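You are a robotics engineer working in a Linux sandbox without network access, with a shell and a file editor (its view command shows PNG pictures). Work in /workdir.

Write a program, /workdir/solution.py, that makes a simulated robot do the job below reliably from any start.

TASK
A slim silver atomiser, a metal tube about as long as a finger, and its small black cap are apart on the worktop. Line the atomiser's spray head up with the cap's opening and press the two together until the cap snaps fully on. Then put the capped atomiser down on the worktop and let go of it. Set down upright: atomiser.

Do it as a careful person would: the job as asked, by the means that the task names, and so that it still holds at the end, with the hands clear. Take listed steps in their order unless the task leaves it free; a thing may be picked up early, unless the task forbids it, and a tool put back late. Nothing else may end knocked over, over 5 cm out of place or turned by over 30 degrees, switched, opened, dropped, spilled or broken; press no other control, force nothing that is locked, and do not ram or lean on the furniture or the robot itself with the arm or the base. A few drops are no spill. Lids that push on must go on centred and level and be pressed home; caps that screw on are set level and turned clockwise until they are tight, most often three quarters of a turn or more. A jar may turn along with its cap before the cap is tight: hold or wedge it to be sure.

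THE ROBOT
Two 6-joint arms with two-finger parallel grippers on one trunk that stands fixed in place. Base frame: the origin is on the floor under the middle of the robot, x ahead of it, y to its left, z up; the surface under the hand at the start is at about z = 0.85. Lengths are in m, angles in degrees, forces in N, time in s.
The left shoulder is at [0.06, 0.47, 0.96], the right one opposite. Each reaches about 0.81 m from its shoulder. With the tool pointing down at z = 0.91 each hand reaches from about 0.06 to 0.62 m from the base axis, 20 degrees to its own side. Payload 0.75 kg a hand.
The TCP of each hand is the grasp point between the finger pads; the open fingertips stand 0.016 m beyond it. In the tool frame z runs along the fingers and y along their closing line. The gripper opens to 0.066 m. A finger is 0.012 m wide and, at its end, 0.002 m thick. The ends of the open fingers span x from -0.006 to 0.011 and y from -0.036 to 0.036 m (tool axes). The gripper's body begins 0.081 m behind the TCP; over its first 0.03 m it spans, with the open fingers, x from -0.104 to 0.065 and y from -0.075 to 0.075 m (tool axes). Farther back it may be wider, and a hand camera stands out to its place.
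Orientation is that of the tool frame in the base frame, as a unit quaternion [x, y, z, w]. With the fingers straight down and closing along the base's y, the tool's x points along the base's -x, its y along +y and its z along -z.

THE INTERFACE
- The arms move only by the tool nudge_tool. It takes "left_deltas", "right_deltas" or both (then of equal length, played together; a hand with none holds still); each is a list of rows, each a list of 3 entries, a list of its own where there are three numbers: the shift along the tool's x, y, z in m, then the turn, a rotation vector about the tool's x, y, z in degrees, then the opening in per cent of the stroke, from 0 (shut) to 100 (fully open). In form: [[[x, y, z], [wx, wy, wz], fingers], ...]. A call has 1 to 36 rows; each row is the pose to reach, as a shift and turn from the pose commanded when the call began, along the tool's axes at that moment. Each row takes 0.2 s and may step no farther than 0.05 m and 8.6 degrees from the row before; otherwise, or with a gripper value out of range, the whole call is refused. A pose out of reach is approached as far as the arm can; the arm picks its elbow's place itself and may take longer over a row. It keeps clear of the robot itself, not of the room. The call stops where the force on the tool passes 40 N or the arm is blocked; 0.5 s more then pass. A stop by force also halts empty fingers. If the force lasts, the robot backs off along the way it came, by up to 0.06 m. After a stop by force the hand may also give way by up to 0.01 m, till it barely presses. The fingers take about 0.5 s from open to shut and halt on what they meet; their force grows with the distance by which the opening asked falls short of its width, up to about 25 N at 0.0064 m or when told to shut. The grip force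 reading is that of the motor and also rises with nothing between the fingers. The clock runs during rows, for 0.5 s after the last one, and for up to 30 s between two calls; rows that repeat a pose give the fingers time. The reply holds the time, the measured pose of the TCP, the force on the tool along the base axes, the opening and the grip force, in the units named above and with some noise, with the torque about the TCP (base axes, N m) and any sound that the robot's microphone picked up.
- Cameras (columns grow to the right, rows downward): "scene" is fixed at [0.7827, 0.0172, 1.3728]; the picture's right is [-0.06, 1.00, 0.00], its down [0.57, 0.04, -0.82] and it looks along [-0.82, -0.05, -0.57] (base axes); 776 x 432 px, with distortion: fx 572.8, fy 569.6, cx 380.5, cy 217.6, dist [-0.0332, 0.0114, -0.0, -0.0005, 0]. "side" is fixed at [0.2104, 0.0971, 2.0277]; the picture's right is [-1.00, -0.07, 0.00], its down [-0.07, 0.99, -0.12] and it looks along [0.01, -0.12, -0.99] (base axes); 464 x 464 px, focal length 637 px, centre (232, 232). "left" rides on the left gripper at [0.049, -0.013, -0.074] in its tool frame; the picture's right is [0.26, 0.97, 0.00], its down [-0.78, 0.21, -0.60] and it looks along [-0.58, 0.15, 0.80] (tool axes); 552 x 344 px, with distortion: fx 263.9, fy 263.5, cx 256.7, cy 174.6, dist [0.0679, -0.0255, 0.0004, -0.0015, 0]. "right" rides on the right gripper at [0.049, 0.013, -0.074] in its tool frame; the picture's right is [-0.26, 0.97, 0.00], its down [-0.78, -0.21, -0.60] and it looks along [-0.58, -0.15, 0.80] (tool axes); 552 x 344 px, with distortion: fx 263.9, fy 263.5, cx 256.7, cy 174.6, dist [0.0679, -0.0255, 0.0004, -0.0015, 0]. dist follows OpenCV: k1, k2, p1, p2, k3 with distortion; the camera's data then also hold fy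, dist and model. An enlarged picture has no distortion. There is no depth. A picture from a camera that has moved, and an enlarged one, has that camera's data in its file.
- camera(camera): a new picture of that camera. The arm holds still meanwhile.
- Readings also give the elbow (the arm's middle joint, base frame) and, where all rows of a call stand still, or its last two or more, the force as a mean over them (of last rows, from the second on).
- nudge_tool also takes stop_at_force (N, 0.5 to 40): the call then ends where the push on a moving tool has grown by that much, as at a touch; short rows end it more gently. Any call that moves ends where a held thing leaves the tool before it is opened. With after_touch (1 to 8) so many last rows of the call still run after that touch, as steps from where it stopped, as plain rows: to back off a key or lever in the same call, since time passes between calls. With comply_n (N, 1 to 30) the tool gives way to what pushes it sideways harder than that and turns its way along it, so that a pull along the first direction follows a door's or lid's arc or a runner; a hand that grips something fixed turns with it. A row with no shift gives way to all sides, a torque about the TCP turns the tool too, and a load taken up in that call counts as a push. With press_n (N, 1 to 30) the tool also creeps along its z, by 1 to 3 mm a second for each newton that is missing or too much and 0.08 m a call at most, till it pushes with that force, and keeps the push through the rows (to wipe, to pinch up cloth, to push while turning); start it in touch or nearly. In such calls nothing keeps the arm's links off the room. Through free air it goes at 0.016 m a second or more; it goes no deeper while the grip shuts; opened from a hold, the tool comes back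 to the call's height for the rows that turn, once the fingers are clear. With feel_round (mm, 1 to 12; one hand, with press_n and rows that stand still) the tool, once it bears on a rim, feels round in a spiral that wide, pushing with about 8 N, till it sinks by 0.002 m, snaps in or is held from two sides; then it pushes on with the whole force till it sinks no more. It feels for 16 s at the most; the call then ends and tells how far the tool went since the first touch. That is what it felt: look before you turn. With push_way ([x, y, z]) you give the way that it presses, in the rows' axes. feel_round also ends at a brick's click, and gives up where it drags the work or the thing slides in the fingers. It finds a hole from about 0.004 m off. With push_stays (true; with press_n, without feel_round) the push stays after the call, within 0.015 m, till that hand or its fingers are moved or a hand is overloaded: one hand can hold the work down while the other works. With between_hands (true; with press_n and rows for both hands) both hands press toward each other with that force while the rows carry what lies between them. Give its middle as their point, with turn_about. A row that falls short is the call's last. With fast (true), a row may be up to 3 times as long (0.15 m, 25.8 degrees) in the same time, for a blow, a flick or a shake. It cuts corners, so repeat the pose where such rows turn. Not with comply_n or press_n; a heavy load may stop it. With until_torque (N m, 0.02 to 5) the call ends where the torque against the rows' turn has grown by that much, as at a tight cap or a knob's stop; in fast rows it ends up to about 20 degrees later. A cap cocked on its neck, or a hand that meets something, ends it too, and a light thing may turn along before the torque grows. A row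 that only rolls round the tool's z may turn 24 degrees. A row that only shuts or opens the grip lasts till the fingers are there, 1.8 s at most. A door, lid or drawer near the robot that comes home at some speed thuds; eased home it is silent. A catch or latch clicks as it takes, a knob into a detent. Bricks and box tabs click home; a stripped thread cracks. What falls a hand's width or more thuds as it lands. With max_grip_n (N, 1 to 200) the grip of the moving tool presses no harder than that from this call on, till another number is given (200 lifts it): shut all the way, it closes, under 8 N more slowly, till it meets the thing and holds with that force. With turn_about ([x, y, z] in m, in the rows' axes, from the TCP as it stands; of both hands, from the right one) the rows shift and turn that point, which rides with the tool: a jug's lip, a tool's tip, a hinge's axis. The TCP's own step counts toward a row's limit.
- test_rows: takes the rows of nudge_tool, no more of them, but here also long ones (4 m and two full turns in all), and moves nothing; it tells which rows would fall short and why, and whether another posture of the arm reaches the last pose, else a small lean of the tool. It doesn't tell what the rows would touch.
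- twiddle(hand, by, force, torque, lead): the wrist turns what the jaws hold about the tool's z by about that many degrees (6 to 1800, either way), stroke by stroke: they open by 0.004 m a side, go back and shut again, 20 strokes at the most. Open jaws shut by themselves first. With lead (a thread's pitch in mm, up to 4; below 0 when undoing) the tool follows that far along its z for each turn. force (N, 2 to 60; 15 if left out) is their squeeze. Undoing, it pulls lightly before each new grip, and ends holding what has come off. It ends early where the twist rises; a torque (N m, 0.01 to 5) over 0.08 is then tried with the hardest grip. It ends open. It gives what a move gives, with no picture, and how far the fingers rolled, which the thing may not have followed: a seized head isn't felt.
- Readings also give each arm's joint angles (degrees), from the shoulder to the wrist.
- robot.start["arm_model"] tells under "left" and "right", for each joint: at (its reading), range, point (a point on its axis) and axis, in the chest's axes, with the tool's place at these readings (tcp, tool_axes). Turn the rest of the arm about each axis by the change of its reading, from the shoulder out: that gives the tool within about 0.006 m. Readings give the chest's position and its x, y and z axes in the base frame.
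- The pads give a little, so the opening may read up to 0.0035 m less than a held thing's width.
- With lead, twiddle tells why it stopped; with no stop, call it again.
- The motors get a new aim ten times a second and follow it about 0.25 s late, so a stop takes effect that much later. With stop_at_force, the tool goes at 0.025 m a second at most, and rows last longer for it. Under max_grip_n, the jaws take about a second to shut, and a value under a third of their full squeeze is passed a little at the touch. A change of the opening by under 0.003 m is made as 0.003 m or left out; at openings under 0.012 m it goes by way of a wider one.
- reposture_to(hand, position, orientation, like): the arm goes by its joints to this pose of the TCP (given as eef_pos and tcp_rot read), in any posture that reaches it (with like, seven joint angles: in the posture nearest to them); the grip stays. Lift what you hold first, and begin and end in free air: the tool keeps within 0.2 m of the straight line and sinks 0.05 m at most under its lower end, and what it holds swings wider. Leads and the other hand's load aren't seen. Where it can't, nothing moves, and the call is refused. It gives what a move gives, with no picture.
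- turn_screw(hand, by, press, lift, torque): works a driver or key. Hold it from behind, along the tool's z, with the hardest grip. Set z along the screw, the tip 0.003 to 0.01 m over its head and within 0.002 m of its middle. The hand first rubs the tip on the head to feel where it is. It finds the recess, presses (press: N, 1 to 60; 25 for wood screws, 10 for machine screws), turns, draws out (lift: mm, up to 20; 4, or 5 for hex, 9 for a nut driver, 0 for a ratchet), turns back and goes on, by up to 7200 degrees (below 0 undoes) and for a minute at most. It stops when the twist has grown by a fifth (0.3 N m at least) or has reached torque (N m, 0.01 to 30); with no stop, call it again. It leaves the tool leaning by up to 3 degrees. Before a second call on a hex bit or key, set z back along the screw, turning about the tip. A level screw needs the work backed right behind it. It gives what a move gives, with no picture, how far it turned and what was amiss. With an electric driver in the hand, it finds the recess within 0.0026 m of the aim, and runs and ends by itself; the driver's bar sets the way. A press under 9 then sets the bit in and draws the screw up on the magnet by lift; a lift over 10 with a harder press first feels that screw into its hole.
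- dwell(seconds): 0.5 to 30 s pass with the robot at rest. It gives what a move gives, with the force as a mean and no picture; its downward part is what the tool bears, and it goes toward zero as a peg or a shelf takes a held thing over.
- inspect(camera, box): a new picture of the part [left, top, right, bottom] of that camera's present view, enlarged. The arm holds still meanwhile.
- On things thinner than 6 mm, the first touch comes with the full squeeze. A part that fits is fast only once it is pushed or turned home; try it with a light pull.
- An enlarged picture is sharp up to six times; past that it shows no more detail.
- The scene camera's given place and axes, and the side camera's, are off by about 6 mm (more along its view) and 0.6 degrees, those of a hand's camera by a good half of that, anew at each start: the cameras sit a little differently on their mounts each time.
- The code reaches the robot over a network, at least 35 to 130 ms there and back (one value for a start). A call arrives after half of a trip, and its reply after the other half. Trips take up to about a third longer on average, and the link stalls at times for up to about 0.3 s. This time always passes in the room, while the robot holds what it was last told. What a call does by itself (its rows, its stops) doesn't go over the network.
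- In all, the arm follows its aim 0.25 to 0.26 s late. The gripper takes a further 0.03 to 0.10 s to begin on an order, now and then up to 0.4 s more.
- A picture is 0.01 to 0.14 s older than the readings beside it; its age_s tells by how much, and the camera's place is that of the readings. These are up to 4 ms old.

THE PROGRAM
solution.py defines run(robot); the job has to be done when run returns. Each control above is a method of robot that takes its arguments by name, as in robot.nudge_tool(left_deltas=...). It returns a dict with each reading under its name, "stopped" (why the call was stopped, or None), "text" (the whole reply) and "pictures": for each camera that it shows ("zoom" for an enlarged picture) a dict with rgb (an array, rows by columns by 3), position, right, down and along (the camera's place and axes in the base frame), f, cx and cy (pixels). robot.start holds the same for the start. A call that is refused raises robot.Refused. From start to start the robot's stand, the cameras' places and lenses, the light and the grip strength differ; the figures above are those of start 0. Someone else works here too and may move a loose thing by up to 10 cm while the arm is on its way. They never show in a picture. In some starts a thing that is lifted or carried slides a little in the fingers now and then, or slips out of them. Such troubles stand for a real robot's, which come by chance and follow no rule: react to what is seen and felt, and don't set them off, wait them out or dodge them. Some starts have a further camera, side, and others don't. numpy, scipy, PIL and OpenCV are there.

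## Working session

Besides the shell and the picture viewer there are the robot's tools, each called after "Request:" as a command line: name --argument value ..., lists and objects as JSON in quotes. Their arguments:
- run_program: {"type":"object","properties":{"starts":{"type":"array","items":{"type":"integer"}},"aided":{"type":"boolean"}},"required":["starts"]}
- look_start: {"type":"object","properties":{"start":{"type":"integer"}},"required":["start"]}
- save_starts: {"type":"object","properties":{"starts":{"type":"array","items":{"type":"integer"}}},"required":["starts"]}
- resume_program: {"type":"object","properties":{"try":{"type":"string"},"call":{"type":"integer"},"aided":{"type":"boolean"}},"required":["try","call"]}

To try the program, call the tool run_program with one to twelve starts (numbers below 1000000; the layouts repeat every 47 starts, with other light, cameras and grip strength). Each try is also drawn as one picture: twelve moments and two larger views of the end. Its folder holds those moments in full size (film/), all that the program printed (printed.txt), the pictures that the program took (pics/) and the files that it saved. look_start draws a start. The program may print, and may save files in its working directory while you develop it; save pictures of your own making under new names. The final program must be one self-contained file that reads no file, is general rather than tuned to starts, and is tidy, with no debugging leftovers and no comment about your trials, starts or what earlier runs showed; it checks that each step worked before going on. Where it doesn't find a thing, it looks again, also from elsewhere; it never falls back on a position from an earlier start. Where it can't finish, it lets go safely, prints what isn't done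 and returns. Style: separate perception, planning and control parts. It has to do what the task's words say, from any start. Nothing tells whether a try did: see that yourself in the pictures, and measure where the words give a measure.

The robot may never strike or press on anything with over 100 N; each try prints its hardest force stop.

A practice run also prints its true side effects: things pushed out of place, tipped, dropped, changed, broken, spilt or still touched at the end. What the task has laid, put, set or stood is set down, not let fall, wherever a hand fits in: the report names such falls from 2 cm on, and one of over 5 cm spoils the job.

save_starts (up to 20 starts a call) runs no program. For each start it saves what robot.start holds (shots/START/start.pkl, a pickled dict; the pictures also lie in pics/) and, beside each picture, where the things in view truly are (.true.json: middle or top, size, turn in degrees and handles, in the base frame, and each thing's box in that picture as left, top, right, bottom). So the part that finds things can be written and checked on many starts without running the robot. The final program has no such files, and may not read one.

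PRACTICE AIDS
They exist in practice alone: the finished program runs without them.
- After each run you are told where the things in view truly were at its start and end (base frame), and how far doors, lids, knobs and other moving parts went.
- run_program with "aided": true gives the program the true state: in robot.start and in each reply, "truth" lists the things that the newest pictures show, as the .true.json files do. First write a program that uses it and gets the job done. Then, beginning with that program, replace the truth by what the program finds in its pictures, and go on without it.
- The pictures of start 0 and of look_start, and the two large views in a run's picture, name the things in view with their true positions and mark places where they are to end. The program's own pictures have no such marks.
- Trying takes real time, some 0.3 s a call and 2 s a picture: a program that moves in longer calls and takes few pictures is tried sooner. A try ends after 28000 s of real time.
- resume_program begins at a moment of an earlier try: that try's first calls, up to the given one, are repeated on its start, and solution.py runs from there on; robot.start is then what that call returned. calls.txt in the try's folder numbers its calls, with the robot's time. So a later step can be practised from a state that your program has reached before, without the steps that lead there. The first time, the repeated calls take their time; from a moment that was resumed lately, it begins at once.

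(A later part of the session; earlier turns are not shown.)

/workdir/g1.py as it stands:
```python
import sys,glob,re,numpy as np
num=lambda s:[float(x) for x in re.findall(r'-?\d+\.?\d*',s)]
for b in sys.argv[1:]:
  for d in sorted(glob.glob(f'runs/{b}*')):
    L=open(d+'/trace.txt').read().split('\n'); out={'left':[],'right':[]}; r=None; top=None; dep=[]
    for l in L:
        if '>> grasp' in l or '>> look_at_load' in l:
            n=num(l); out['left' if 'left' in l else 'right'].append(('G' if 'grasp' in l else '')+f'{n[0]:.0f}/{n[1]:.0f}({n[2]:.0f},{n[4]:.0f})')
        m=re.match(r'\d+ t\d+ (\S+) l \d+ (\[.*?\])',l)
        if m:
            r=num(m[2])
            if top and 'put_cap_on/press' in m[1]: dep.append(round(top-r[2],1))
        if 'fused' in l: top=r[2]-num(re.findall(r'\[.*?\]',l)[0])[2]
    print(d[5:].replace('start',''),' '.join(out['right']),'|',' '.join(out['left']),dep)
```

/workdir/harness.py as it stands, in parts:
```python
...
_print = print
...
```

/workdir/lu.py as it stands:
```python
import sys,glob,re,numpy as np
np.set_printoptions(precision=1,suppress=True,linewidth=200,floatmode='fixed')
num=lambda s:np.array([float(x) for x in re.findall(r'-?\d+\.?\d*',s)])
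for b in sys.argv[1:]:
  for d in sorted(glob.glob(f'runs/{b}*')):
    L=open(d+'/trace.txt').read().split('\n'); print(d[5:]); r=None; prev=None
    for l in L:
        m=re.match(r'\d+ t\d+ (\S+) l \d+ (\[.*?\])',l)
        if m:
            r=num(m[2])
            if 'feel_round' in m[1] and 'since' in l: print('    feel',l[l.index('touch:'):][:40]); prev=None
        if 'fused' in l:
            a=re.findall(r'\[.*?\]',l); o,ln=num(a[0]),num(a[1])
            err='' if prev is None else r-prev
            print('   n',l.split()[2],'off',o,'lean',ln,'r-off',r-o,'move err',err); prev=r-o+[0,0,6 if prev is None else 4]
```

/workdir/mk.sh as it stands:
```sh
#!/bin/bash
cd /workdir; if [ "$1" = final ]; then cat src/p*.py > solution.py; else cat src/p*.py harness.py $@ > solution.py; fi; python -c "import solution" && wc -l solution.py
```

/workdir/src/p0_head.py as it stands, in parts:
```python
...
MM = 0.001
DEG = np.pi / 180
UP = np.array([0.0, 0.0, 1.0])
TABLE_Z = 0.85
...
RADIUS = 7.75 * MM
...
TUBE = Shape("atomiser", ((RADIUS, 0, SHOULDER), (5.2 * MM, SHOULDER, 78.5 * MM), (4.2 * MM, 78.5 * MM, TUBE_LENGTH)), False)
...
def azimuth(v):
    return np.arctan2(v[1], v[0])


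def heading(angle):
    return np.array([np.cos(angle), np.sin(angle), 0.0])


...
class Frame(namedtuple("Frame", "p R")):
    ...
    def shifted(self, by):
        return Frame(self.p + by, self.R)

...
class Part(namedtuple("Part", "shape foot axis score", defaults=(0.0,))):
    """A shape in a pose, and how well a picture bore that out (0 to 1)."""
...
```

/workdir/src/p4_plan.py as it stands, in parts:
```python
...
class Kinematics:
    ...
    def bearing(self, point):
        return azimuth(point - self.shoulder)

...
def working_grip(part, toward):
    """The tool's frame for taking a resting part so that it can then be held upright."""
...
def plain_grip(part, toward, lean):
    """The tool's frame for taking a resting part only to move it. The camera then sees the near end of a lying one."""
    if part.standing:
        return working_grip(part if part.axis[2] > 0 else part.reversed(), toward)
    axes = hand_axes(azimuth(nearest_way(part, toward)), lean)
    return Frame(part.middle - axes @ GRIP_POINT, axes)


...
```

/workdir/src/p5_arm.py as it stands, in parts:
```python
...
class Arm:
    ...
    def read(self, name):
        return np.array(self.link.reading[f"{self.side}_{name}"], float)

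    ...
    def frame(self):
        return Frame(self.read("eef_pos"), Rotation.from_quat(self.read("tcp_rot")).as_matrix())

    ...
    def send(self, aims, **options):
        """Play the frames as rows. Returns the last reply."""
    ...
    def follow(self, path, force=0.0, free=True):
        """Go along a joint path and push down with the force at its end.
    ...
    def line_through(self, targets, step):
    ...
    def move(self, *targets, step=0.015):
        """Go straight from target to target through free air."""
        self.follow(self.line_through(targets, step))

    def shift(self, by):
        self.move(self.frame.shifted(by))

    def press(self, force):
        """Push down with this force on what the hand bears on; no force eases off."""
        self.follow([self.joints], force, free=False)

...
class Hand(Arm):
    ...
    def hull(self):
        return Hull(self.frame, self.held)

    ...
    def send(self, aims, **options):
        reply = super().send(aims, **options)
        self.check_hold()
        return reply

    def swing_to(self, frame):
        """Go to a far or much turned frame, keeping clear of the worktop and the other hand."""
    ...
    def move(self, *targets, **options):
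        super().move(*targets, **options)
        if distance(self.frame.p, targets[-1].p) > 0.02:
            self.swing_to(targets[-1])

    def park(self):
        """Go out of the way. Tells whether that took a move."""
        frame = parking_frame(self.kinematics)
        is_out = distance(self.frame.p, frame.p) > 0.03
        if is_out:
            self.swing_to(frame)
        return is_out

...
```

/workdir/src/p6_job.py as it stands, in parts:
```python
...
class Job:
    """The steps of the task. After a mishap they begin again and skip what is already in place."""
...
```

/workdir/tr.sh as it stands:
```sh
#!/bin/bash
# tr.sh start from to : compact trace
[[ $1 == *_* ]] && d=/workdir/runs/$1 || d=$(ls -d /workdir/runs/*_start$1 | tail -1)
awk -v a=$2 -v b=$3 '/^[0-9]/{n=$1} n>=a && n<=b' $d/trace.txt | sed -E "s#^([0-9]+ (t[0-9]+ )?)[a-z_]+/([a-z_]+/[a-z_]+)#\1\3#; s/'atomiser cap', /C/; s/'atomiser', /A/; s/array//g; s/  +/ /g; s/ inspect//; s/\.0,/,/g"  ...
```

```bash
cd /workdir; python lu.py 027 | sed 's/  */ /g'; python g1.py 027; ./tr.sh 027_start105 21 182 "lower_to_touch [rl]\|fit.* 0\.[01]" | cut -c1-120
```

```text
027_start101
 n 2 off [ 7.4 -6.4 9.3] lean [ 0.7 -1.9] r-off [396.7 -10.4 964.3] move err 
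 n 2 off [-0.3 -0.8 6.8] lean [-0.2 1.2] r-off [395.5 -10.9 963.3] move err [-1.5 -1.3 -0.2]
027_start103
 n 2 off [ 0.4 -1.9 16.2] lean [-5.5 2.8] r-off [ 367.2 -111.2 958.9] move err 
 n 2 off [-0.7 -0.1 5.7] lean [-1.1 0.9] r-off [ 369.7 -111.4 958.8] move err [ 1.8 -0.3 -0.4]
027_start105
 n 2 off [ 1.5 -1.8 18.2] lean [-2.9 1.4] r-off [433.0 -46.0 957.4] move err 
 n 2 off [ 0.5 -0.1 6.0] lean [-3.1 2.7] r-off [433.4 -46.2 957.5] move err [ 0.9 -0.3 0.1]
 n 2 off [0.9 2.2 3.6] lean [-1.8 -0.2] r-off [434.5 -47.4 957.6] move err [ 2.0 1.0 -0.3]
 n 2 off [ 1.0 -0.1 3.3] lean [-0.2 2.0] r-off [434.4 -47.2 957.4] move err [ 0.9 0.1 -0.9]
 feel touch: [0.0006, -0.0005, -0.0014]', 'hea
027_start106
 n 2 off [10.2 -8.9 5.4] lean [-4.9 1.9] r-off [408.2 9.7 956.6] move err 
 n 2 off [-1.7 1.8 6.1] lean [-0.7 -0.3] r-off [411.4 7.7 957.5] move err [ 1.5 -0.2 1.0]
 n 2 off [-0.3 -0.2 4.1] lean [0.2 0.1] r-off [411.7 7.7 957.2] move err [ 0.0 -0.2 -0.2]
027_start108
 n 2 off [ 4.7 -3.4 13.2] lean [-10.7 5.6] r-off [378.8 -89.9 954.5] move err 
 n 2 off [2.2 2.2 5.5] lean [ 0.1 -0.5] r-off [381.6 -93.2 956.2] move err [ 5.0 -1.1 1.2]
 n 2 off [0.5 0.1 3.6] lean [-0.1 -0.1] r-off [381.7 -93.0 956.1] move err [ 0.6 0.3 -0.5]
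027_start109
 n 2 off [ 2.3 -0.5 10.8] lean [-5.9 3.4] r-off [331.5 -88.5 957.6] move err 
 n 2 off [3.6 2.4 4.6] lean [-0.8 0.1] r-off [331.4 -91.3 957.8] move err [ 3.5 -0.4 -1.2]
 n 2 off [0.7 0.8 5.0] lean [-0.7 -0.6] r-off [331.4 -91.5 957.7] move err [0.7 0.6 0.9]
 n 2 off [ 0.2 -0.3 4.6] lean [-0.2 -0.3] r-off [331.9 -91.4 957.6] move err [ 0.7 -0.2 0.5]
027_101 G42/58(2,10) 42/57(-1,15) 43/56(-3,16) G42/62(3,8) 40/60(3,8) 41/60(3,8) | G15/48(3,8) 15/48(4,7) [20.6]
027_103 G43/58(0,12) 41/62(1,12) 42/60(0,12) 42/57(0,12) 42/58(0,12) | G16/48(3,8) 16/52(2,9) [18.7, 18.6]
027_105 G42/-64(4,11) G43/59(1,11) 43/59(1,11) G42/60(2,11) 42/60(2,11) G39/60(1,11) 39/58(1,11) 39/59(1,11) 38/58(1,10) 38/58(1,11) | G15/48(3,8) 16/55(1,10) [18.9]
027_106 G42/59(2,10) 42/60(2,10) 42/59(1,11) 41/60(2,10) 42/60(2,9) | G16/48(4,7) 15/48(4,7) [18.3, 18.6, 19.3, 19.1]
027_108 G40/59(1,11) 39/60(1,11) 39/59(1,11) 39/60(2,10) 39/62(2,10) | G14/47(4,7) 14/53(3,9) [18.2, 19.3, 19.2]
027_109 G43/60(1,12) 42/64(1,12) 42/62(1,12) 42/62(1,12) 42/63(1,12) | G16/48(4,7) 16/48(4,7) [17.8, 18.8, 18.7]
21 locate/find scene camera []
22 find/decide scene []
 fit atomis 0.36 [475.6 19.7 853.8] [-1. -0.03 -0.04] moved [-4.7 0.2 -3.9] 2.2
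23 t42 pick_up/swing_to r 16 [478.5 19.7 947.9] w 0.0659 Fz 3.8 
24 pick_up/find right camera []
25 find/decide right []
26 t45 move/move r 5 [467.7 9.2 884.3] w 0.05 Fz -0.8 
27 look/check right []
 fit atomis 0.62 [471.6 11.1 857.7] [-1. -0.06 -0. ] moved [0.3 2. 1.7] 0.6
28 t46 move/move r 2 [467.7 10. 885.3] w 0.05 Fz -1.9 
31 t50 lower_to_touch/press r 2 [469.1 9.2 881.6] w 0.05 Fz -2.7 
32 look/check right []
33 t52 move/move r 4 [469.3 8.3 911.9] w 0.05 Fz -8.5 
34 t53 move/move r 2 [467.8 11.9 923.9] w 0.05 Fz -3.0 
49 t76 lower_to_touch/press r 2 [469. 12.6 867.6] w 0.05 Fz 1.2 
PRINT Starting over: the right hand does not find the worktop.
50 t77 move/move r 5 [469.4 12. 910.5] w 0.05 Fz -8.7 
51 locate/find scene camera []
52 find/decide scene []
 fit atomis 0.4 [477.2 19.7 857.7] [-1. -0.03 -0.01] moved [-2.9 -0.4 -0.1] 2.3
53 locate/find side camera []
54 find/decide side []
55 t88 park/swing_to r 34 [ 277.8 -272.1 1058.8] w 0.05 Fz 3.4 
56 locate/find scene camera []
57 find/decide scene []
 fit atomis 0.28 [475.4 19.8 852.8] [-1. -0.04 -0.01] moved [-4.1 -0.1 -5. ] 0.8
58 locate/find side camera []
59 find/decide side []
 fit atomis 0.35 [476.8 18.3 857.4] [-1. -0.04 -0.04] moved [-0.3 -2. -0.4] 2.1
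60 t94 cameras/swing_to l 13 [ 258.6 100.2 1068.7] w 0.0659 Fz -10.5 
61 locate/find left camera []
62 find/decide left []
 fit atomis 0.42 [478.4 26.9 856. ] [-1. -0.08 0. ] moved [ 3.5 -3.7 -1.8] 2.3
63 t99 park/swing_to l 13 [ 278.8 270. 1049.9] w 0.0659 Fz 6.4 
64 t104 pick_up/swing_to r 23 [442.9 22.3 940.4] w 0.0659 Fz -5.0 
65 pick_up/find right camera []
66 find/decide right []
 fit atomis 0.5 [472.8 10.2 858.2] [-1. -0.06 0. ] moved [-4.3 -0.9 0.5] 1.6
67 t107 move/move r 5 [457. 8.8 884.9] w 0.05 Fz -0.9 
68 look/check right []
 fit atomis 0.58 [471.6 11.7 858.5] [-1. -0.06 0. ] moved [-1.3 1.4 0.3] 0.3
69 t108 move/move r 2 [471.6 13.5 897.7] w 0.05 Fz -3.4 
78 t121 lower_to_touch/press r 2 [475.6 15.9 875.9] w 0.05 Fz 2.4 
79 look/check right []
80 t123 move/move r 4 [476.8 15.9 899.3] w 0.05 Fz -4.3 
81 t124 move/move r 2 [473.1 11.8 901.1] w 0.05 Fz -2.0 
92 t141 lower_to_touch/press r 2 [472.4 9.4 869.9] w 0.0497 Fz -3.2 
93 look/check right []
94 t143 grasp/set_opening r 3 [472.1 8. 869.4] w 0.014 Fz 1.1 
 >> grasp ('right', ([ 41.6, -63.6]), ([ 4.4, 0. , 10.8]))
95 t145 move/move r 5 [470.5 6. 914.1] w 0.014 Fz -8.1 
96 t146 move/move r 2 [470.3 5.7 911.4] w 0.014 Fz 1.2 
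97 t148 lay_down/swing_to r 12 [432.9 -49.2 911. ] w 0.014 Fz -1.6 
102 t156 lower_to_touch/press r 2 [433.9 -47. 903.8] w 0.014 Fz -0.7 
103 t157 let_go/set_opening r 3 [433.6 -46.7 903.5] w 0.0202 Fz -1.3 
104 t158 let_go/set_opening r 3 [433.5 -46.7 903.6] w 0.0493 Fz -1.7 
105 t160 move/move r 6 [432. -49.2 962.9] w 0.0493 Fz -8.3 
PRINT Starting over: the atomiser had to be laid anew.
106 t168 pick_up/swing_to r 36 [436.4 -44.6 964.7] w 0.0659 Fz 1.2 
107 t171 pick_up/swing_to r 11 [437.7 -43.3 963.5] w 0.0659 Fz 0.2 
108 pick_up/find right camera []
109 find/decide right []
110 t174 move/move r 6 [439.9 -46.9 901.8] w 0.05 Fz 5.7 
111 look/check right []
112 t175 move/move r 2 [435. -49.9 891.5] w 0.05 Fz -2.6 
120 t186 lower_to_touch/press r 2 [434.6 -49.5 866.4] w 0.0504 Fz -1.1 
121 look/check right camera []
122 t188 grasp/set_opening r 3 [435.8 -49.7 866.8] w 0.0144 Fz 0.9 
 >> grasp ('right', ([43. , 58.8]), ([ 1.4, 0. , 10.6]))
123 t189 move/move r 5 [434.9 -51.4 910.5] w 0.0144 Fz -7.0 
124 check_grip/look_at_load right camera []
 >> look_at_load (False, 'right', ([43. , 58.8]), ([ 1.4, 0. , 10.6]))
125 t191 move/move r 2 [435. -51.3 911. ] w 0.0144 Fz -1.5 
126 t192 lay_down/swing_to r 4 [423.4 -50.6 904.7] w 0.0144 Fz -3.0 
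139 t216 lower_to_touch/press r 2 [427.4 -48. 866.9] w 0.0144 Fz -2.0 
140 t217 let_go/set_opening r 3 [427.9 -48.4 866.9] w 0.0194 Fz -2.0 
141 t219 let_go/set_opening r 3 [427.3 -47.6 866.7] w 0.0493 Fz -3.5 
142 t220 move/move r 6 [426.2 -48. 926.2] w 0.0493 Fz -8.6 
PRINT Starting over: the atomiser had shifted in the fingers.
143 t222 pick_up/swing_to r 5 [437.9 -43.6 961.8] w 0.0659 Fz -2.5 
144 pick_up/find right camera []
145 find/decide right []
146 t225 move/move r 6 [433.9 -53.5 895.9] w 0.05 Fz 5.3 
147 look/check right []
148 t226 move/move r 2 [428.3 -52. 887.2] w 0.05 Fz -1.8 
156 t238 lower_to_touch/press r 2 [429. -50.2 866.2] w 0.0504 Fz -1.1 
157 look/check right camera []
158 t240 grasp/set_opening r 3 [429.5 -49.9 866.9] w 0.014 Fz 0.7 
 >> grasp ('right', ([41.8, 60.5]), ([ 1.5, 0. , 10.6]))
159 t242 move/move r 5 [428.2 -51. 911. ] w 0.014 Fz -9.5 
160 check_grip/look_at_load right camera []
 >> look_at_load (False, 'right', ([41.8, 60.5]), ([ 1.5, 0. , 10.6]))
161 t243 move/move r 2 [428.7 -51.1 911.9] w 0.014 Fz -3.1 
162 t245 lay_down/swing_to r 4 [426.4 -50.4 905.6] w 0.014 Fz -2.2 
175 t268 lower_to_touch/press r 2 [429.6 -46.7 867.6] w 0.0144 Fz -3.6 
176 t270 let_go/set_opening r 3 [429.7 -46.6 867.8] w 0.0194 Fz 1.3 
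177 t272 let_go/set_opening r 3 [430. -46.7 867.9] w 0.0493 Fz -0.6 
178 t273 move/move r 5 [430. -47.5 927.5] w 0.0493 Fz -8.7 
PRINT Starting over: the atomiser had shifted in the fingers.
179 t275 pick_up/swing_to r 5 [438.7 -43.9 960.8] w 0.0659 Fz -2.2 
180 pick_up/find right camera []
181 find/decide right []
182 t278 move/move r 6 [434.3 -49.9 896.4] w 0.05 Fz 6.2 
```

```bash
cd /workdir; ./tr.sh 027_start105 28 49 | cut -c1-120;  ./tr.sh 027_start105 69 102 | cut -c1-120; ./tr.sh 027_start105 121 139 | cut -c1-120;  ./tr.sh 027_start105 160 160; python vw.py W520 027_start105:25,32,79,93,109,121,124,160,181
```

```text
28 t46 move/move r 2 [467.7 10. 885.3] w 0.05 Fz -1.9 
29 t48 close_in/lower_to_touch r 3 [467.9 7.9 879.7] w 0.05 Fz 2.3 
30 t49 close_in/lower_to_touch r 3 [468.6 9.6 882.3] w 0.05 Fz 1.1 
31 t50 lower_to_touch/press r 2 [469.1 9.2 881.6] w 0.05 Fz -2.7 
32 look/check right []
 fit atomis 0.61 [471.4 11.2 857.7] [-1. -0.06 0.02] moved [-0.1 0.2 -9.2] 1.2
33 t52 move/move r 4 [469.3 8.3 911.9] w 0.05 Fz -8.5 
34 t53 move/move r 2 [467.8 11.9 923.9] w 0.05 Fz -3.0 
35 t54 close_in/lower_to_touch r 3 [467.9 11.3 918.7] w 0.05 Fz 5.2 
36 t55 close_in/lower_to_touch r 3 [468.3 11.8 918.6] w 0.05 Fz 2.0 
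37 t56 close_in/lower_to_touch r 5 [468.2 11.7 910.7] w 0.05 Fz 4.0 
38 t58 close_in/lower_to_touch r 4 [468.5 12.4 910.5] w 0.05 Fz 5.3 
39 t60 close_in/lower_to_touch r 6 [468.7 12.4 907. ] w 0.05 Fz 4.4 
40 t61 close_in/lower_to_touch r 6 [468.8 12.2 902.2] w 0.05 Fz 5.4 
41 t63 close_in/lower_to_touch r 6 [468.3 12.2 896.1] w 0.05 Fz -2.8 
42 t65 close_in/lower_to_touch r 5 [468.8 12.3 893. ] w 0.05 Fz 5.0 
43 t66 close_in/lower_to_touch r 6 [468.4 12.2 887.4] w 0.05 Fz 5.3 
44 t68 close_in/lower_to_touch r 5 [468.8 12.9 885.4] w 0.05 Fz 4.6 
45 t70 close_in/lower_to_touch r 6 [468. 12.6 879.8] w 0.05 Fz 5.1 
46 t72 close_in/lower_to_touch r 6 [467.5 11.5 873.6] w 0.05 Fz 5.0 
47 t73 close_in/lower_to_touch r 5 [467.8 12.2 869.9] w 0.05 Fz 4.1 
48 t75 close_in/lower_to_touch r 6 [468.5 13.2 867.3] w 0.05 Fz 8.2 
49 t76 lower_to_touch/press r 2 [469. 12.6 867.6] w 0.05 Fz 1.2 
PRINT Starting over: the right hand does not find the worktop.
69 t108 move/move r 2 [471.6 13.5 897.7] w 0.05 Fz -3.4 
70 t109 close_in/lower_to_touch r 3 [471.5 13.5 892.3] w 0.05 Fz 4.2 
71 t110 close_in/lower_to_touch r 3 [471.7 13.5 887.9] w 0.05 Fz 4.7 
72 t112 close_in/lower_to_touch r 3 [472. 13.7 886.1] w 0.05 Fz 4.1 
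73 t113 close_in/lower_to_touch r 4 [472.6 14.4 885.2] w 0.05 Fz 6.1 
74 t115 close_in/lower_to_touch r 6 [473.3 11.8 875.9] w 0.05 Fz 2.7 
75 t116 close_in/lower_to_touch r 4 [473.6 13.2 876.6] w 0.05 Fz 2.2 
76 t118 close_in/lower_to_touch r 6 [473.1 13.9 871.8] w 0.05 Fz 5.6 
77 t120 close_in/lower_to_touch r 6 [473.4 14.3 870.2] w 0.0508 Fz 13.1 
78 t121 lower_to_touch/press r 2 [475.6 15.9 875.9] w 0.05 Fz 2.4 
79 look/check right []
 fit atomis 0.59 [471.6 11.2 858.3] [-1. -0.06 0.01] moved [ 0.1 -0.4 -4.7] 0.2
80 t123 move/move r 4 [476.8 15.9 899.3] w 0.05 Fz -4.3 
81 t124 move/move r 2 [473.1 11.8 901.1] w 0.05 Fz -2.0 
82 t125 close_in/lower_to_touch r 3 [473.5 10.8 898.6] w 0.05 Fz 3.2 
83 t126 close_in/lower_to_touch r 4 [473.4 10.8 895.2] w 0.05 Fz 2.7 
84 t128 close_in/lower_to_touch r 5 [472.4 9.1 884.5] w 0.05 Fz 4.1 
85 t129 close_in/lower_to_touch r 3 [472.8 9.9 885.8] w 0.05 Fz -0.9 
86 t131 close_in/lower_to_touch r 5 [473.1 10.4 882.5] w 0.05 Fz 3.7 
87 t132 close_in/lower_to_touch r 5 [473.5 11.2 881.2] w 0.05 Fz 3.5 
88 t134 close_in/lower_to_touch r 7 [474.2 11.7 877.7] w 0.05 Fz 5.6 
89 t136 close_in/lower_to_touch r 7 [472.8 9.9 869.9] w 0.0504 Fz 8.6 
90 t138 close_in/lower_to_touch r 6 [472.8 10.1 869.9] w 0.0508 Fz 5.5 
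91 t140 close_in/lower_to_touch r 8 [472.8 10.4 869.8] w 0.0511 Fz 16.7 
92 t141 lower_to_touch/press r 2 [472.4 9.4 869.9] w 0.0497 Fz -3.2 
93 look/check right []
 fit atomis 0.55 [471.7 11.6 858.3] [-1. -0.06 0.01] moved [ 0.1 0.4 -1.5] 0.1
94 t143 grasp/set_opening r 3 [472.1 8. 869.4] w 0.014 Fz 1.1 
 >> grasp ('right', ([ 41.6, -63.6]), ([ 4.4, 0. , 10.8]))
95 t145 move/move r 5 [470.5 6. 914.1] w 0.014 Fz -8.1 
96 t146 move/move r 2 [470.3 5.7 911.4] w 0.014 Fz 1.2 
97 t148 lay_down/swing_to r 12 [432.9 -49.2 911. ] w 0.014 Fz -1.6 
98 t150 lay_down/lower_to_touch r 3 [433.8 -51.1 907.9] w 0.014 Fz 2.5 
99 t151 lay_down/lower_to_touch r 4 [432.5 -48.4 907.1] w 0.014 Fz 3.5 
100 t153 lay_down/lower_to_touch r 6 [433. -48.4 905.1] w 0.014 Fz 5.1 
101 t155 lay_down/lower_to_touch r 7 [433.6 -47.2 903.7] w 0.014 Fz 4.9 
102 t156 lower_to_touch/press r 2 [433.9 -47. 903.8] w 0.014 Fz -0.7 
121 look/check right camera []
 fit atomis 0.59 [440. -45.3 857.7] [-0.97 -0.23 0.06] moved [ 0.8 1.6 -1.2] 2.4
122 t188 grasp/set_opening r 3 [435.8 -49.7 866.8] w 0.0144 Fz 0.9 
 >> grasp ('right', ([43. , 58.8]), ([ 1.4, 0. , 10.6]))
123 t189 move/move r 5 [434.9 -51.4 910.5] w 0.0144 Fz -7.0 
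124 check_grip/look_at_load right camera []
 fit atomis 0.6 [440.6 -51.1 901.5] [-0.97 -0.25 0.06] moved [-0.4 -1. -0.3] 1.5
 fit atomis 0.6 [440.6 -51.1 901.5] [-0.97 -0.25 0.06] moved [-0.4 -0.9 -0.3] 1.5
 >> look_at_load (False, 'right', ([43. , 58.8]), ([ 1.4, 0. , 10.6]))
125 t191 move/move r 2 [435. -51.3 911. ] w 0.0144 Fz -1.5 
126 t192 lay_down/swing_to r 4 [423.4 -50.6 904.7] w 0.0144 Fz -3.0 
127 t194 lay_down/lower_to_touch r 3 [423.5 -51.4 902.2] w 0.0144 Fz 1.2 
128 t195 lay_down/lower_to_touch r 4 [424.2 -50.6 902.9] w 0.0144 Fz 4.7 
129 t197 lay_down/lower_to_touch r 7 [423.4 -51. 898.7] w 0.0144 Fz 3.7 
130 t199 lay_down/lower_to_touch r 7 [424.7 -49.4 896. ] w 0.0144 Fz 1.0 
131 t201 lay_down/lower_to_touch r 8 [423.8 -50.7 889.1] w 0.0144 Fz 1.1 
132 t203 lay_down/lower_to_touch r 7 [424.5 -48.9 886.2] w 0.0144 Fz 4.1 
133 t205 lay_down/lower_to_touch r 7 [424.3 -49.5 882. ] w 0.0144 Fz 5.3 
134 t207 lay_down/lower_to_touch r 7 [424.8 -49.7 877.5] w 0.0144 Fz 4.1 
135 t209 lay_down/lower_to_touch r 7 [423.6 -51. 871.2] w 0.0144 Fz 1.6 
136 t211 lay_down/lower_to_touch r 7 [424.9 -49.2 867.9] w 0.0144 Fz 2.6 
137 t213 lay_down/lower_to_touch r 7 [425.6 -48.5 867.9] w 0.0144 Fz 8.5 
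138 t215 lay_down/lower_to_touch r 9 [426.8 -48.3 866.6] w 0.0144 Fz 9.7 
139 t216 lower_to_touch/press r 2 [427.4 -48. 866.9] w 0.0144 Fz -2.0 
160 check_grip/look_at_load right camera []
 fit atomis 0.57 [433. -50.6 902.6] [-0.97 -0.25 0.06] moved [ 0. -0.7 0.3] 1.4
 fit atomis 0.57 [433. -50.6 902.6] [-0.97 -0.25 0.06] moved [ 0. -0.7 0.3] 1.4
 >> look_at_load (False, 'right', ([41.8, 60.5]), ([ 1.5, 0. , 10.6]))
```

View /workdir/m.png

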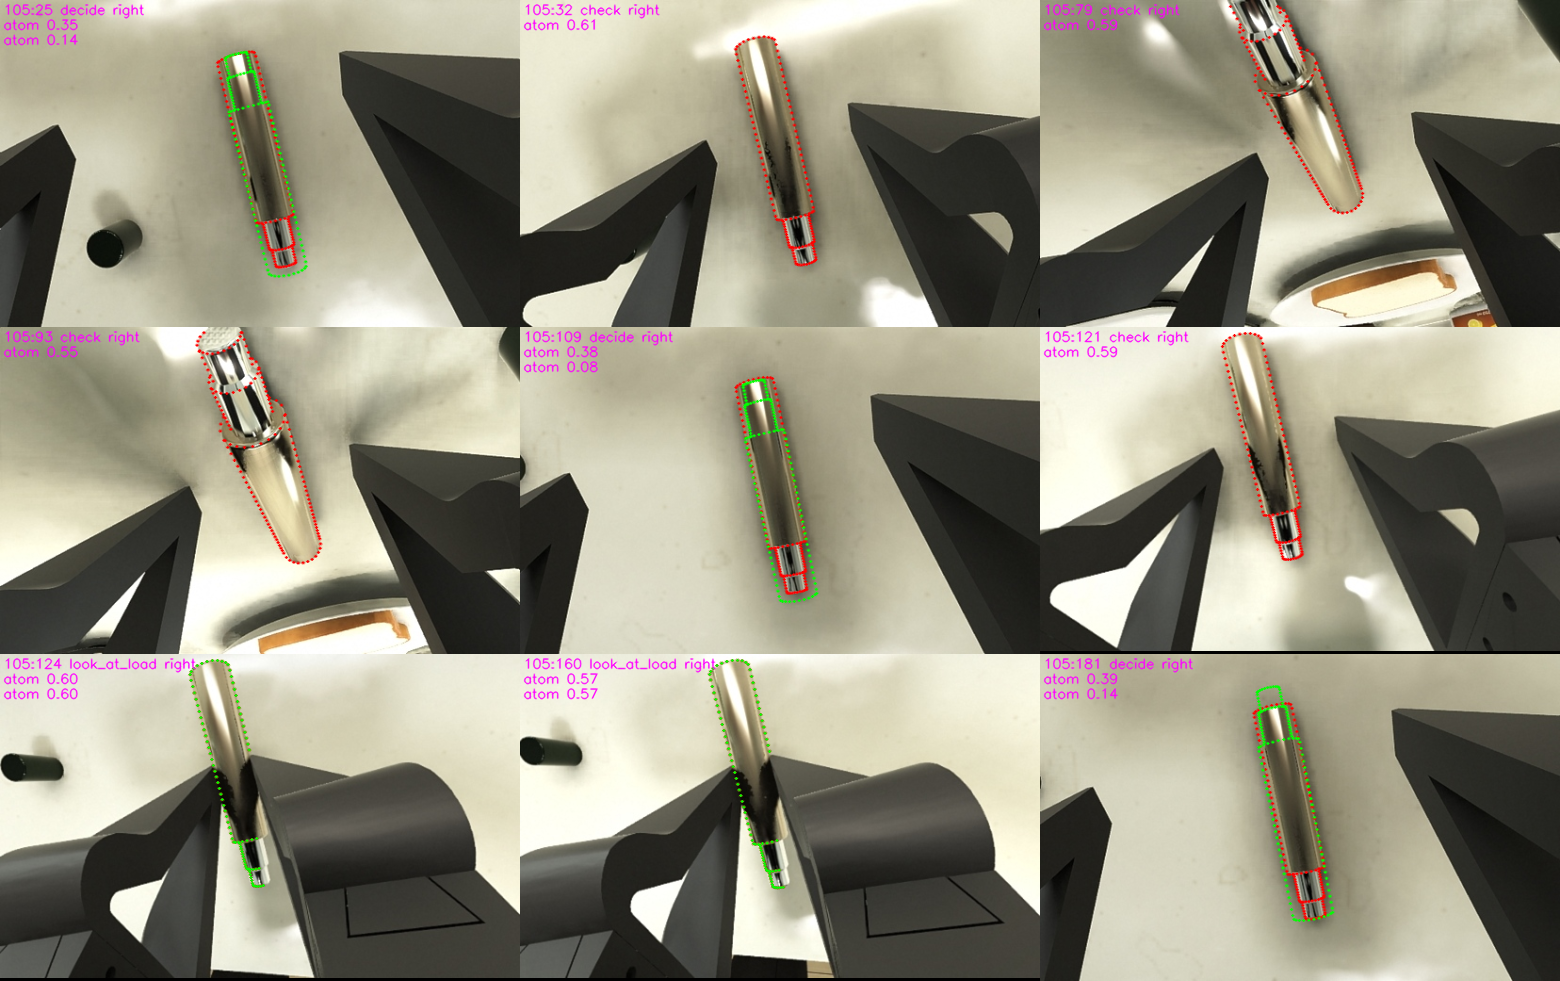

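```bash
cd /workdir; cat > sc3.py <<'E'

def scenario(robot):
    job = Job(robot); rows = []
    for h in job.hands: h.park()
    for h in job.hands:
        s = h.kinematics.side
        h.opening = 75.0
        for spot, kind in (([0.33, 0.2 * s], 'plain'), ([0.36, -0.02 * s], 'work'), ([0.45, 0.0], 'work')):
            p = np.r_[spot, TABLE_Z + RADIUS]; ax = heading(h.kinematics.bearing(p) + s * 35 * DEG)
            part = Part(TUBE, p + ax * 0.043, -ax)
            grip = working_grip(part, 0) if kind == 'work' else plain_grip(part, azimuth(ax), 0)
            if kind == 'work': grip = grip.shifted(0.035 * UP)
            try:
                h.swing_to(grip.shifted(0.05 * UP)); h.move(grip.shifted(0.02 * UP))
                for pre in (0, 1):
                    if pre: h.move(grip.shifted(0.035 * UP))
                    out = []; step = 4.5 * MM
                    for k in range(14 if kind == 'plain' else 5 + 2 * pre):
                        before = h.frame.p
                        if k == 0: h.follow(h.line_through([h.frame.shifted(-step * UP)], step / 2), free=False)
                        else: h.send([h.aim.shifted(-step * UP)] * 3)
                        out.append(f"{(before - h.frame.p)[2] * 1000:.1f}/{h.read('ft_force')[2]:.0f}")
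                        if h.read('ft_force')[2] > 18: break
                    _print(h.side[0], spot[0], ' '.join(out), round(h.hull.height * 1000)); h.press(0)
                h.shift(0.05 * UP)
            except Mishap as m: _print(m)
        h.park()
E
./mk.sh sc3.py
```

```text
1759 solution.py
```

Request:
run_program --starts '[105,101,109,104]' --aided true

```text
start 105: the program ran to its end; ended at 179 s after 120 calls; force stops 0; side effects: none; picture: runs/028_start105/film.png
truly, at the start (base frame, m): atomiser middle [0.417, -0.05, 0.858], turned -90.0 degrees; worktop top [0.68, -0.17, 0.85], turned -90.0 degrees; atomiser cap middle [0.45, 0.08, 0.862], turned -90.0 degrees; kitchen scale tare button middle [0.604, -0.255, 0.869], slid to -0.0 (shut 0.0, open 0.002); slice of bread middle [0.679, 0.02, 0.863]; top right drawer middle [0.542, -0.168, 0.689], slid to 0.0 (shut 0.0, open 0.4); side plate middle [0.68, 0.02, 0.86], turned -90.0 degrees; kitchen scale middle [0.69, -0.2, 0.859], turned -90.0 degrees; tumbler middle [0.615, -0.39, 0.896], turned -90.0 degrees; cereal bowl middle [0.66, 0.22, 0.884], turned -90.0 degrees
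truly, at the end (base frame, m): atomiser middle [0.417, -0.05, 0.858], turned -90.0 degrees; worktop top [0.68, -0.17, 0.85], turned -90.0 degrees; atomiser cap middle [0.45, 0.08, 0.862], turned -90.0 degrees; tumbler middle [0.615, -0.39, 0.896], turned -90.0 degrees; sponge middle [0.63, 0.38, 0.866]; cereal bowl middle [0.66, 0.22, 0.884], turned -90.0 degrees
truly, parts that move: kitchen scale tare button slides from 0 (shut) to 2 (open) mm: -0 at the start, -0 to -0 on the way, -0 at the end; top right drawer slides from 0 (shut) to 400 (open) mm: 0 at the start, 0 to 0 on the way, 0 at the end; top left drawer slides from 0 (shut) to 400 (open) mm: 0 at the start, 0 to 0 on the way, 0 at the end; toaster cancel button slides from 0 (shut) to 2 (open) mm: -0 at the start, -0 to -0 on the way, -0 at the end; middle right drawer slides from 0 (shut) to 400 (open) mm: 0 at the start, 0 to 0 on the way, 0 at the end
l 0.33 5.5/6 5.4/6 4.2/6 4.4/5 3.3/12 0.0/22 2
l 0.33 1.4/5 4.9/5 3.3/6 4.9/6 5.1/6 3.3/7 5.0/6 1.3/17 0.0/25 2
l 0.36 5.6/6 4.3/7 3.5/6 5.2/6 4.6/6 30
l 0.36 1.5/1 0.3/5 2.2/7 4.3/6 4.4/7 4.6/7 3.9/6 34
l 0.45 4.5/7 5.3/5 4.2/7 4.3/6 6.3/5 31
l 0.45 1.4/1 3.8/4 3.4/6 3.0/6 4.7/6 5.0/5 6.0/6 25
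r 0.33 4.1/5 4.2/6 4.7/7 4.9/6 1.4/18 -0.1/26 2
r 0.33 1.5/6 3.6/6 4.2/6 4.5/6 4.4/6 5.5/5 4.9/6 1.4/14 0.1/23 3
r 0.36 4.9/6 3.8/6 4.9/5 4.6/6 4.2/6 28
r 0.36 -1.2/5 2.5/5 3.4/4 3.1/6 4.6/6 4.9/5 4.5/6 32
r 0.45 4.7/5 4.4/6 4.5/6 4.5/6 4.4/5 29
r 0.45 4.4/3 2.1/5 2.3/5 1.9/4 1.8/6 4.3/5 3.6/6 33
calls 120 pics 0 cpu 1 t 179.4

start 101: the program ran to its end; ended at 182 s after 120 calls; force stops 0; side effects: none; picture: runs/028_start101/film.png
truly, at the start (base frame, m): atomiser middle [0.417, 0.0, 0.858], turned -90.0 degrees; worktop top [0.68, -0.12, 0.85], turned -90.0 degrees; atomiser cap middle [0.45, 0.13, 0.862], turned -90.0 degrees; cereal bowl middle [0.66, 0.27, 0.884], turned -90.0 degrees; sponge middle [0.63, 0.43, 0.866]; kitchen scale tare button middle [0.604, -0.205, 0.869], slid to -0.0 (shut 0.0, open 0.002); slice of bread middle [0.679, 0.069, 0.863]; side plate middle [0.68, 0.07, 0.86], turned -90.0 degrees; top left drawer middle [0.542, 0.328, 0.689], slid to 0.0 (shut 0.0, open 0.4)
truly, at the end (base frame, m): atomiser middle [0.417, 0.0, 0.858], turned -90.0 degrees; worktop top [0.68, -0.12, 0.85], turned -90.0 degrees; atomiser cap middle [0.45, 0.13, 0.862], turned -90.0 degrees; kitchen scale tare button middle [0.604, -0.205, 0.869], slid to -0.0 (shut 0.0, open 0.002); tumbler middle [0.615, -0.34, 0.896], turned -90.0 degrees; cereal bowl middle [0.66, 0.27, 0.884], turned -90.0 degrees; sponge middle [0.63, 0.43, 0.866]; mug middle [0.625, -0.51, 0.897], turned -110.0 degrees
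truly, parts that move: kitchen scale tare button slides from 0 (shut) to 2 (open) mm: -0 at the start, -0 to -0 on the way, -0 at the end; top left drawer slides from 0 (shut) to 400 (open) mm: 0 at the start, 0 to 0 on the way, 0 at the end; top right drawer slides from 0 (shut) to 400 (open) mm: 0 at the start, 0 to 0 on the way, 0 at the end; toaster cancel button slides from 0 (shut) to 2 (open) mm: -0 at the start, -0 to -0 on the way, -0 at the end
l 0.33 4.6/7 4.4/7 4.3/6 4.5/6 3.5/12 0.2/20 2
l 0.33 0.2/4 3.2/5 5.4/6 3.5/6 4.6/7 5.8/6 4.3/6 2.1/10 0.2/20 2
l 0.36 5.0/6 4.3/7 4.8/6 4.4/6 4.9/5 30
l 0.36 0.0/5 0.5/6 3.2/5 5.3/2 1.7/6 5.3/6 4.9/5 33
l 0.45 4.7/6 3.2/5 3.8/6 5.2/6 3.8/6 31
l 0.45 2.3/3 1.3/5 4.0/4 4.8/5 3.8/4 4.0/7 4.8/6 28
r 0.33 4.0/7 4.6/6 4.7/6 4.5/6 4.8/12 0.1/20 2
r 0.33 0.3/3 3.1/7 3.9/7 3.8/6 5.7/6 4.2/6 5.0/6 2.2/11 0.1/22 2
r 0.36 5.1/6 3.4/5 4.0/6 4.6/6 4.1/6 31
r 0.36 0.0/4 3.8/7 4.0/6 4.1/6 4.9/6 4.4/6 6.7/6 25
r 0.45 6.9/4 2.6/6 4.0/5 5.6/6 5.0/6 29
r 0.45 2.3/-1 2.8/4 3.1/6 4.0/6 4.9/6 3.7/6 5.2/6 24
calls 120 pics 0 cpu 1 t 182.2

start 109: the program ran to its end; ended at 188 s after 120 calls; force stops 0; side effects: none; picture: runs/028_start109/film.png
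truly, at the start (base frame, m): atomiser middle [0.317, -0.1, 0.858], turned -90.0 degrees; worktop top [0.58, -0.22, 0.85], turned -90.0 degrees; atomiser cap middle [0.35, 0.03, 0.862], turned -90.0 degrees; cereal bowl middle [0.56, 0.17, 0.884], turned -90.0 degrees; kitchen scale tare button middle [0.504, -0.305, 0.869], slid to -0.0 (shut 0.0, open 0.002); slice of bread middle [0.579, -0.03, 0.863]; side plate middle [0.58, -0.03, 0.86], turned -90.0 degrees; kitchen scale middle [0.59, -0.25, 0.859], turned -90.0 degrees; sponge middle [0.53, 0.33, 0.866]; top right drawer middle [0.442, -0.218, 0.689], slid to 0.0 (shut 0.0, open 0.4)
truly, at the end (base frame, m): atomiser middle [0.317, -0.1, 0.858], turned -90.0 degrees; worktop top [0.58, -0.22, 0.85], turned -90.0 degrees; kitchen scale tare button middle [0.504, -0.305, 0.869], slid to -0.0 (shut 0.0, open 0.002); atomiser cap middle [0.35, 0.03, 0.862], turned -90.0 degrees; sponge middle [0.53, 0.33, 0.866]; tumbler middle [0.515, -0.44, 0.896], turned -90.0 degrees; cereal bowl middle [0.56, 0.17, 0.884], turned -90.0 degrees; kitchen scale middle [0.59, -0.25, 0.859], turned -90.0 degrees; top right drawer middle [0.442, -0.218, 0.689], slid to 0.0 (shut 0.0, open 0.4); top left drawer middle [0.442, 0.228, 0.689], slid to 0.0 (shut 0.0, open 0.4); slice of bread middle [0.579, -0.03, 0.863]; side plate middle [0.58, -0.03, 0.86], turned -90.0 degrees; sink plug middle [0.66, 0.38, 0.863], turned -90.0 degrees
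truly, parts that move: kitchen scale tare button slides from 0 (shut) to 2 (open) mm: -0 at the start, -0 to -0 on the way, -0 at the end; top right drawer slides from 0 (shut) to 400 (open) mm: 0 at the start, 0 to 0 on the way, 0 at the end; top left drawer slides from 0 (shut) to 400 (open) mm: 0 at the start, 0 to 0 on the way, 0 at the end; middle left drawer slides from 0 (shut) to 400 (open) mm: 0 at the start, 0 to 0 on the way, 0 at the end; middle right drawer slides from 0 (shut) to 400 (open) mm: 0 at the start, 0 to 0 on the way, 0 at the end
l 0.33 5.2/7 4.9/8 4.4/6 4.0/6 1.3/18 0.2/25 3
l 0.33 -0.3/4 2.4/7 5.3/6 4.1/8 5.2/7 4.1/7 4.4/6 0.7/19 4
l 0.36 1.7/7 4.6/6 3.9/7 5.1/6 3.6/7 30
l 0.36 -0.5/4 1.5/5 0.5/6 3.9/7 4.0/7 4.6/7 4.6/8 37
l 0.45 6.9/6 2.7/7 3.4/6 4.9/7 6.1/5 29
l 0.45 1.6/0 1.3/7 5.3/7 4.1/7 3.3/6 5.1/7 4.7/6 26
r 0.33 4.4/6 3.7/8 4.6/6 5.2/7 1.4/15 0.1/20 2
r 0.33 1.1/3 2.5/7 3.4/7 4.9/6 4.5/6 5.3/7 4.5/6 4.0/10 0.1/18 2
r 0.36 5.8/5 3.7/5 4.9/6 4.9/6 4.4/8 31
r 0.36 -1.2/5 2.0/6 4.6/6 4.7/6 4.1/5 3.6/6 4.7/6 32
r 0.45 3.7/6 4.2/6 3.8/7 4.2/6 4.5/6 32
r 0.45 -0.8/5 3.1/6 3.6/6 4.9/6 3.6/7 4.2/8 5.0/6 30
calls 120 pics 0 cpu 1 t 188.2

start 104: the program ran to its end; ended at 183 s after 119 calls; force stops 0; side effects: none; picture: runs/028_start104/film.png
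truly, at the start (base frame, m): atomiser middle [0.317, -0.1, 0.858], turned -90.0 degrees; worktop top [0.58, -0.22, 0.85], turned -90.0 degrees; atomiser cap middle [0.35, 0.03, 0.862], turned -90.0 degrees; kitchen scale tare button middle [0.504, -0.305, 0.869], slid to -0.0 (shut 0.0, open 0.002); cereal bowl middle [0.56, 0.17, 0.884], turned -90.0 degrees; kitchen scale middle [0.59, -0.25, 0.859], turned -90.0 degrees; tumbler middle [0.515, -0.44, 0.896], turned -90.0 degrees; slice of bread middle [0.579, -0.031, 0.863]; side plate middle [0.58, -0.03, 0.86], turned -90.0 degrees; sponge middle [0.53, 0.33, 0.866]; top right drawer middle [0.442, -0.218, 0.689], slid to 0.0 (shut 0.0, open 0.4); toaster cancel button middle [0.625, -0.44, 0.888], slid to -0.0 (shut 0.0, open 0.002); top left drawer middle [0.442, 0.228, 0.689], slid to 0.0 (shut 0.0, open 0.4); dish brush middle [0.685, 0.19, 0.87], turned -87.0 degrees; tea bag middle [0.722, -0.05, 0.854], turned -84.0 degrees; mug middle [0.525, -0.61, 0.897], turned -110.0 degrees
truly, at the end (base frame, m): atomiser middle [0.317, -0.1, 0.858], turned -90.0 degrees; worktop top [0.58, -0.22, 0.85], turned -90.0 degrees; kitchen scale tare button middle [0.504, -0.305, 0.869], slid to -0.0 (shut 0.0, open 0.002); atomiser cap middle [0.35, 0.03, 0.862], turned -90.0 degrees; sponge middle [0.53, 0.33, 0.866]; tumbler middle [0.515, -0.44, 0.896], turned -90.0 degrees; cereal bowl middle [0.56, 0.17, 0.884], turned -90.0 degrees; kitchen scale middle [0.59, -0.25, 0.859], turned -90.0 degrees; top right drawer middle [0.442, -0.218, 0.689], slid to 0.0 (shut 0.0, open 0.4); top left drawer middle [0.442, 0.228, 0.689], slid to 0.0 (shut 0.0, open 0.4); slice of bread middle [0.579, -0.031, 0.863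]; mug middle [0.525, -0.61, 0.897], turned -110.0 degrees; side plate middle [0.58, -0.03, 0.86], turned -90.0 degrees; sink plug middle [0.66, 0.38, 0.863], turned -90.0 degrees
truly, parts that move: kitchen scale tare button slides from 0 (shut) to 2 (open) mm: -0 at the start, -0 to -0 on the way, -0 at the end; top right drawer slides from 0 (shut) to 400 (open) mm: 0 at the start, 0 to 0 on the way, 0 at the end; toaster cancel button slides from 0 (shut) to 2 (open) mm: -0 at the start, -0 to -0 on the way, -0 at the end; top left drawer slides from 0 (shut) to 400 (open) mm: 0 at the start, 0 to 0 on the way, 0 at the end; middle left drawer slides from 0 (shut) to 400 (open) mm: 0 at the start, 0 to 0 on the way, 0 at the end; middle right drawer slides from 0 (shut) to 400 (open) mm: 0 at the start, 0 to 0 on the way, 0 at the end
l 0.33 4.7/6 5.0/6 4.9/7 3.9/6 2.2/14 0.0/24 2
l 0.33 0.5/3 3.5/7 5.4/7 4.1/7 4.0/6 5.2/7 4.0/7 1.7/18 0.0/25 2
l 0.36 4.6/6 5.0/7 4.5/8 4.1/6 5.4/6 30
l 0.36 0.7/6 2.9/8 5.1/5 3.6/6 4.3/5 4.0/6 4.6/5 28
l 0.45 6.1/4 2.8/6 3.9/6 4.7/7 3.8/6 32
l 0.45 -0.2/4 2.8/7 3.9/6 5.0/6 3.7/7 5.2/6 4.1/7 26
r 0.33 5.2/6 3.8/7 4.9/7 2.7/13 0.3/20 6
r 0.33 1.0/5 3.1/7 4.5/6 4.2/7 4.6/6 4.6/6 4.2/6 0.5/18 6
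r 0.36 3.6/6 5.5/6 3.8/6 5.2/6 3.4/6 31
r 0.36 1.6/4 2.3/4 3.8/1 2.0/6 4.0/6 3.9/5 4.3/6 35
r 0.45 3.2/5 3.7/6 4.1/6 5.4/5 3.9/7 29
r 0.45 0.4/4 2.0/6 2.5/5 2.3/6 4.8/6 4.0/7 4.6/6 36
calls 119 pics 0 cpu 1 t 182.6
```

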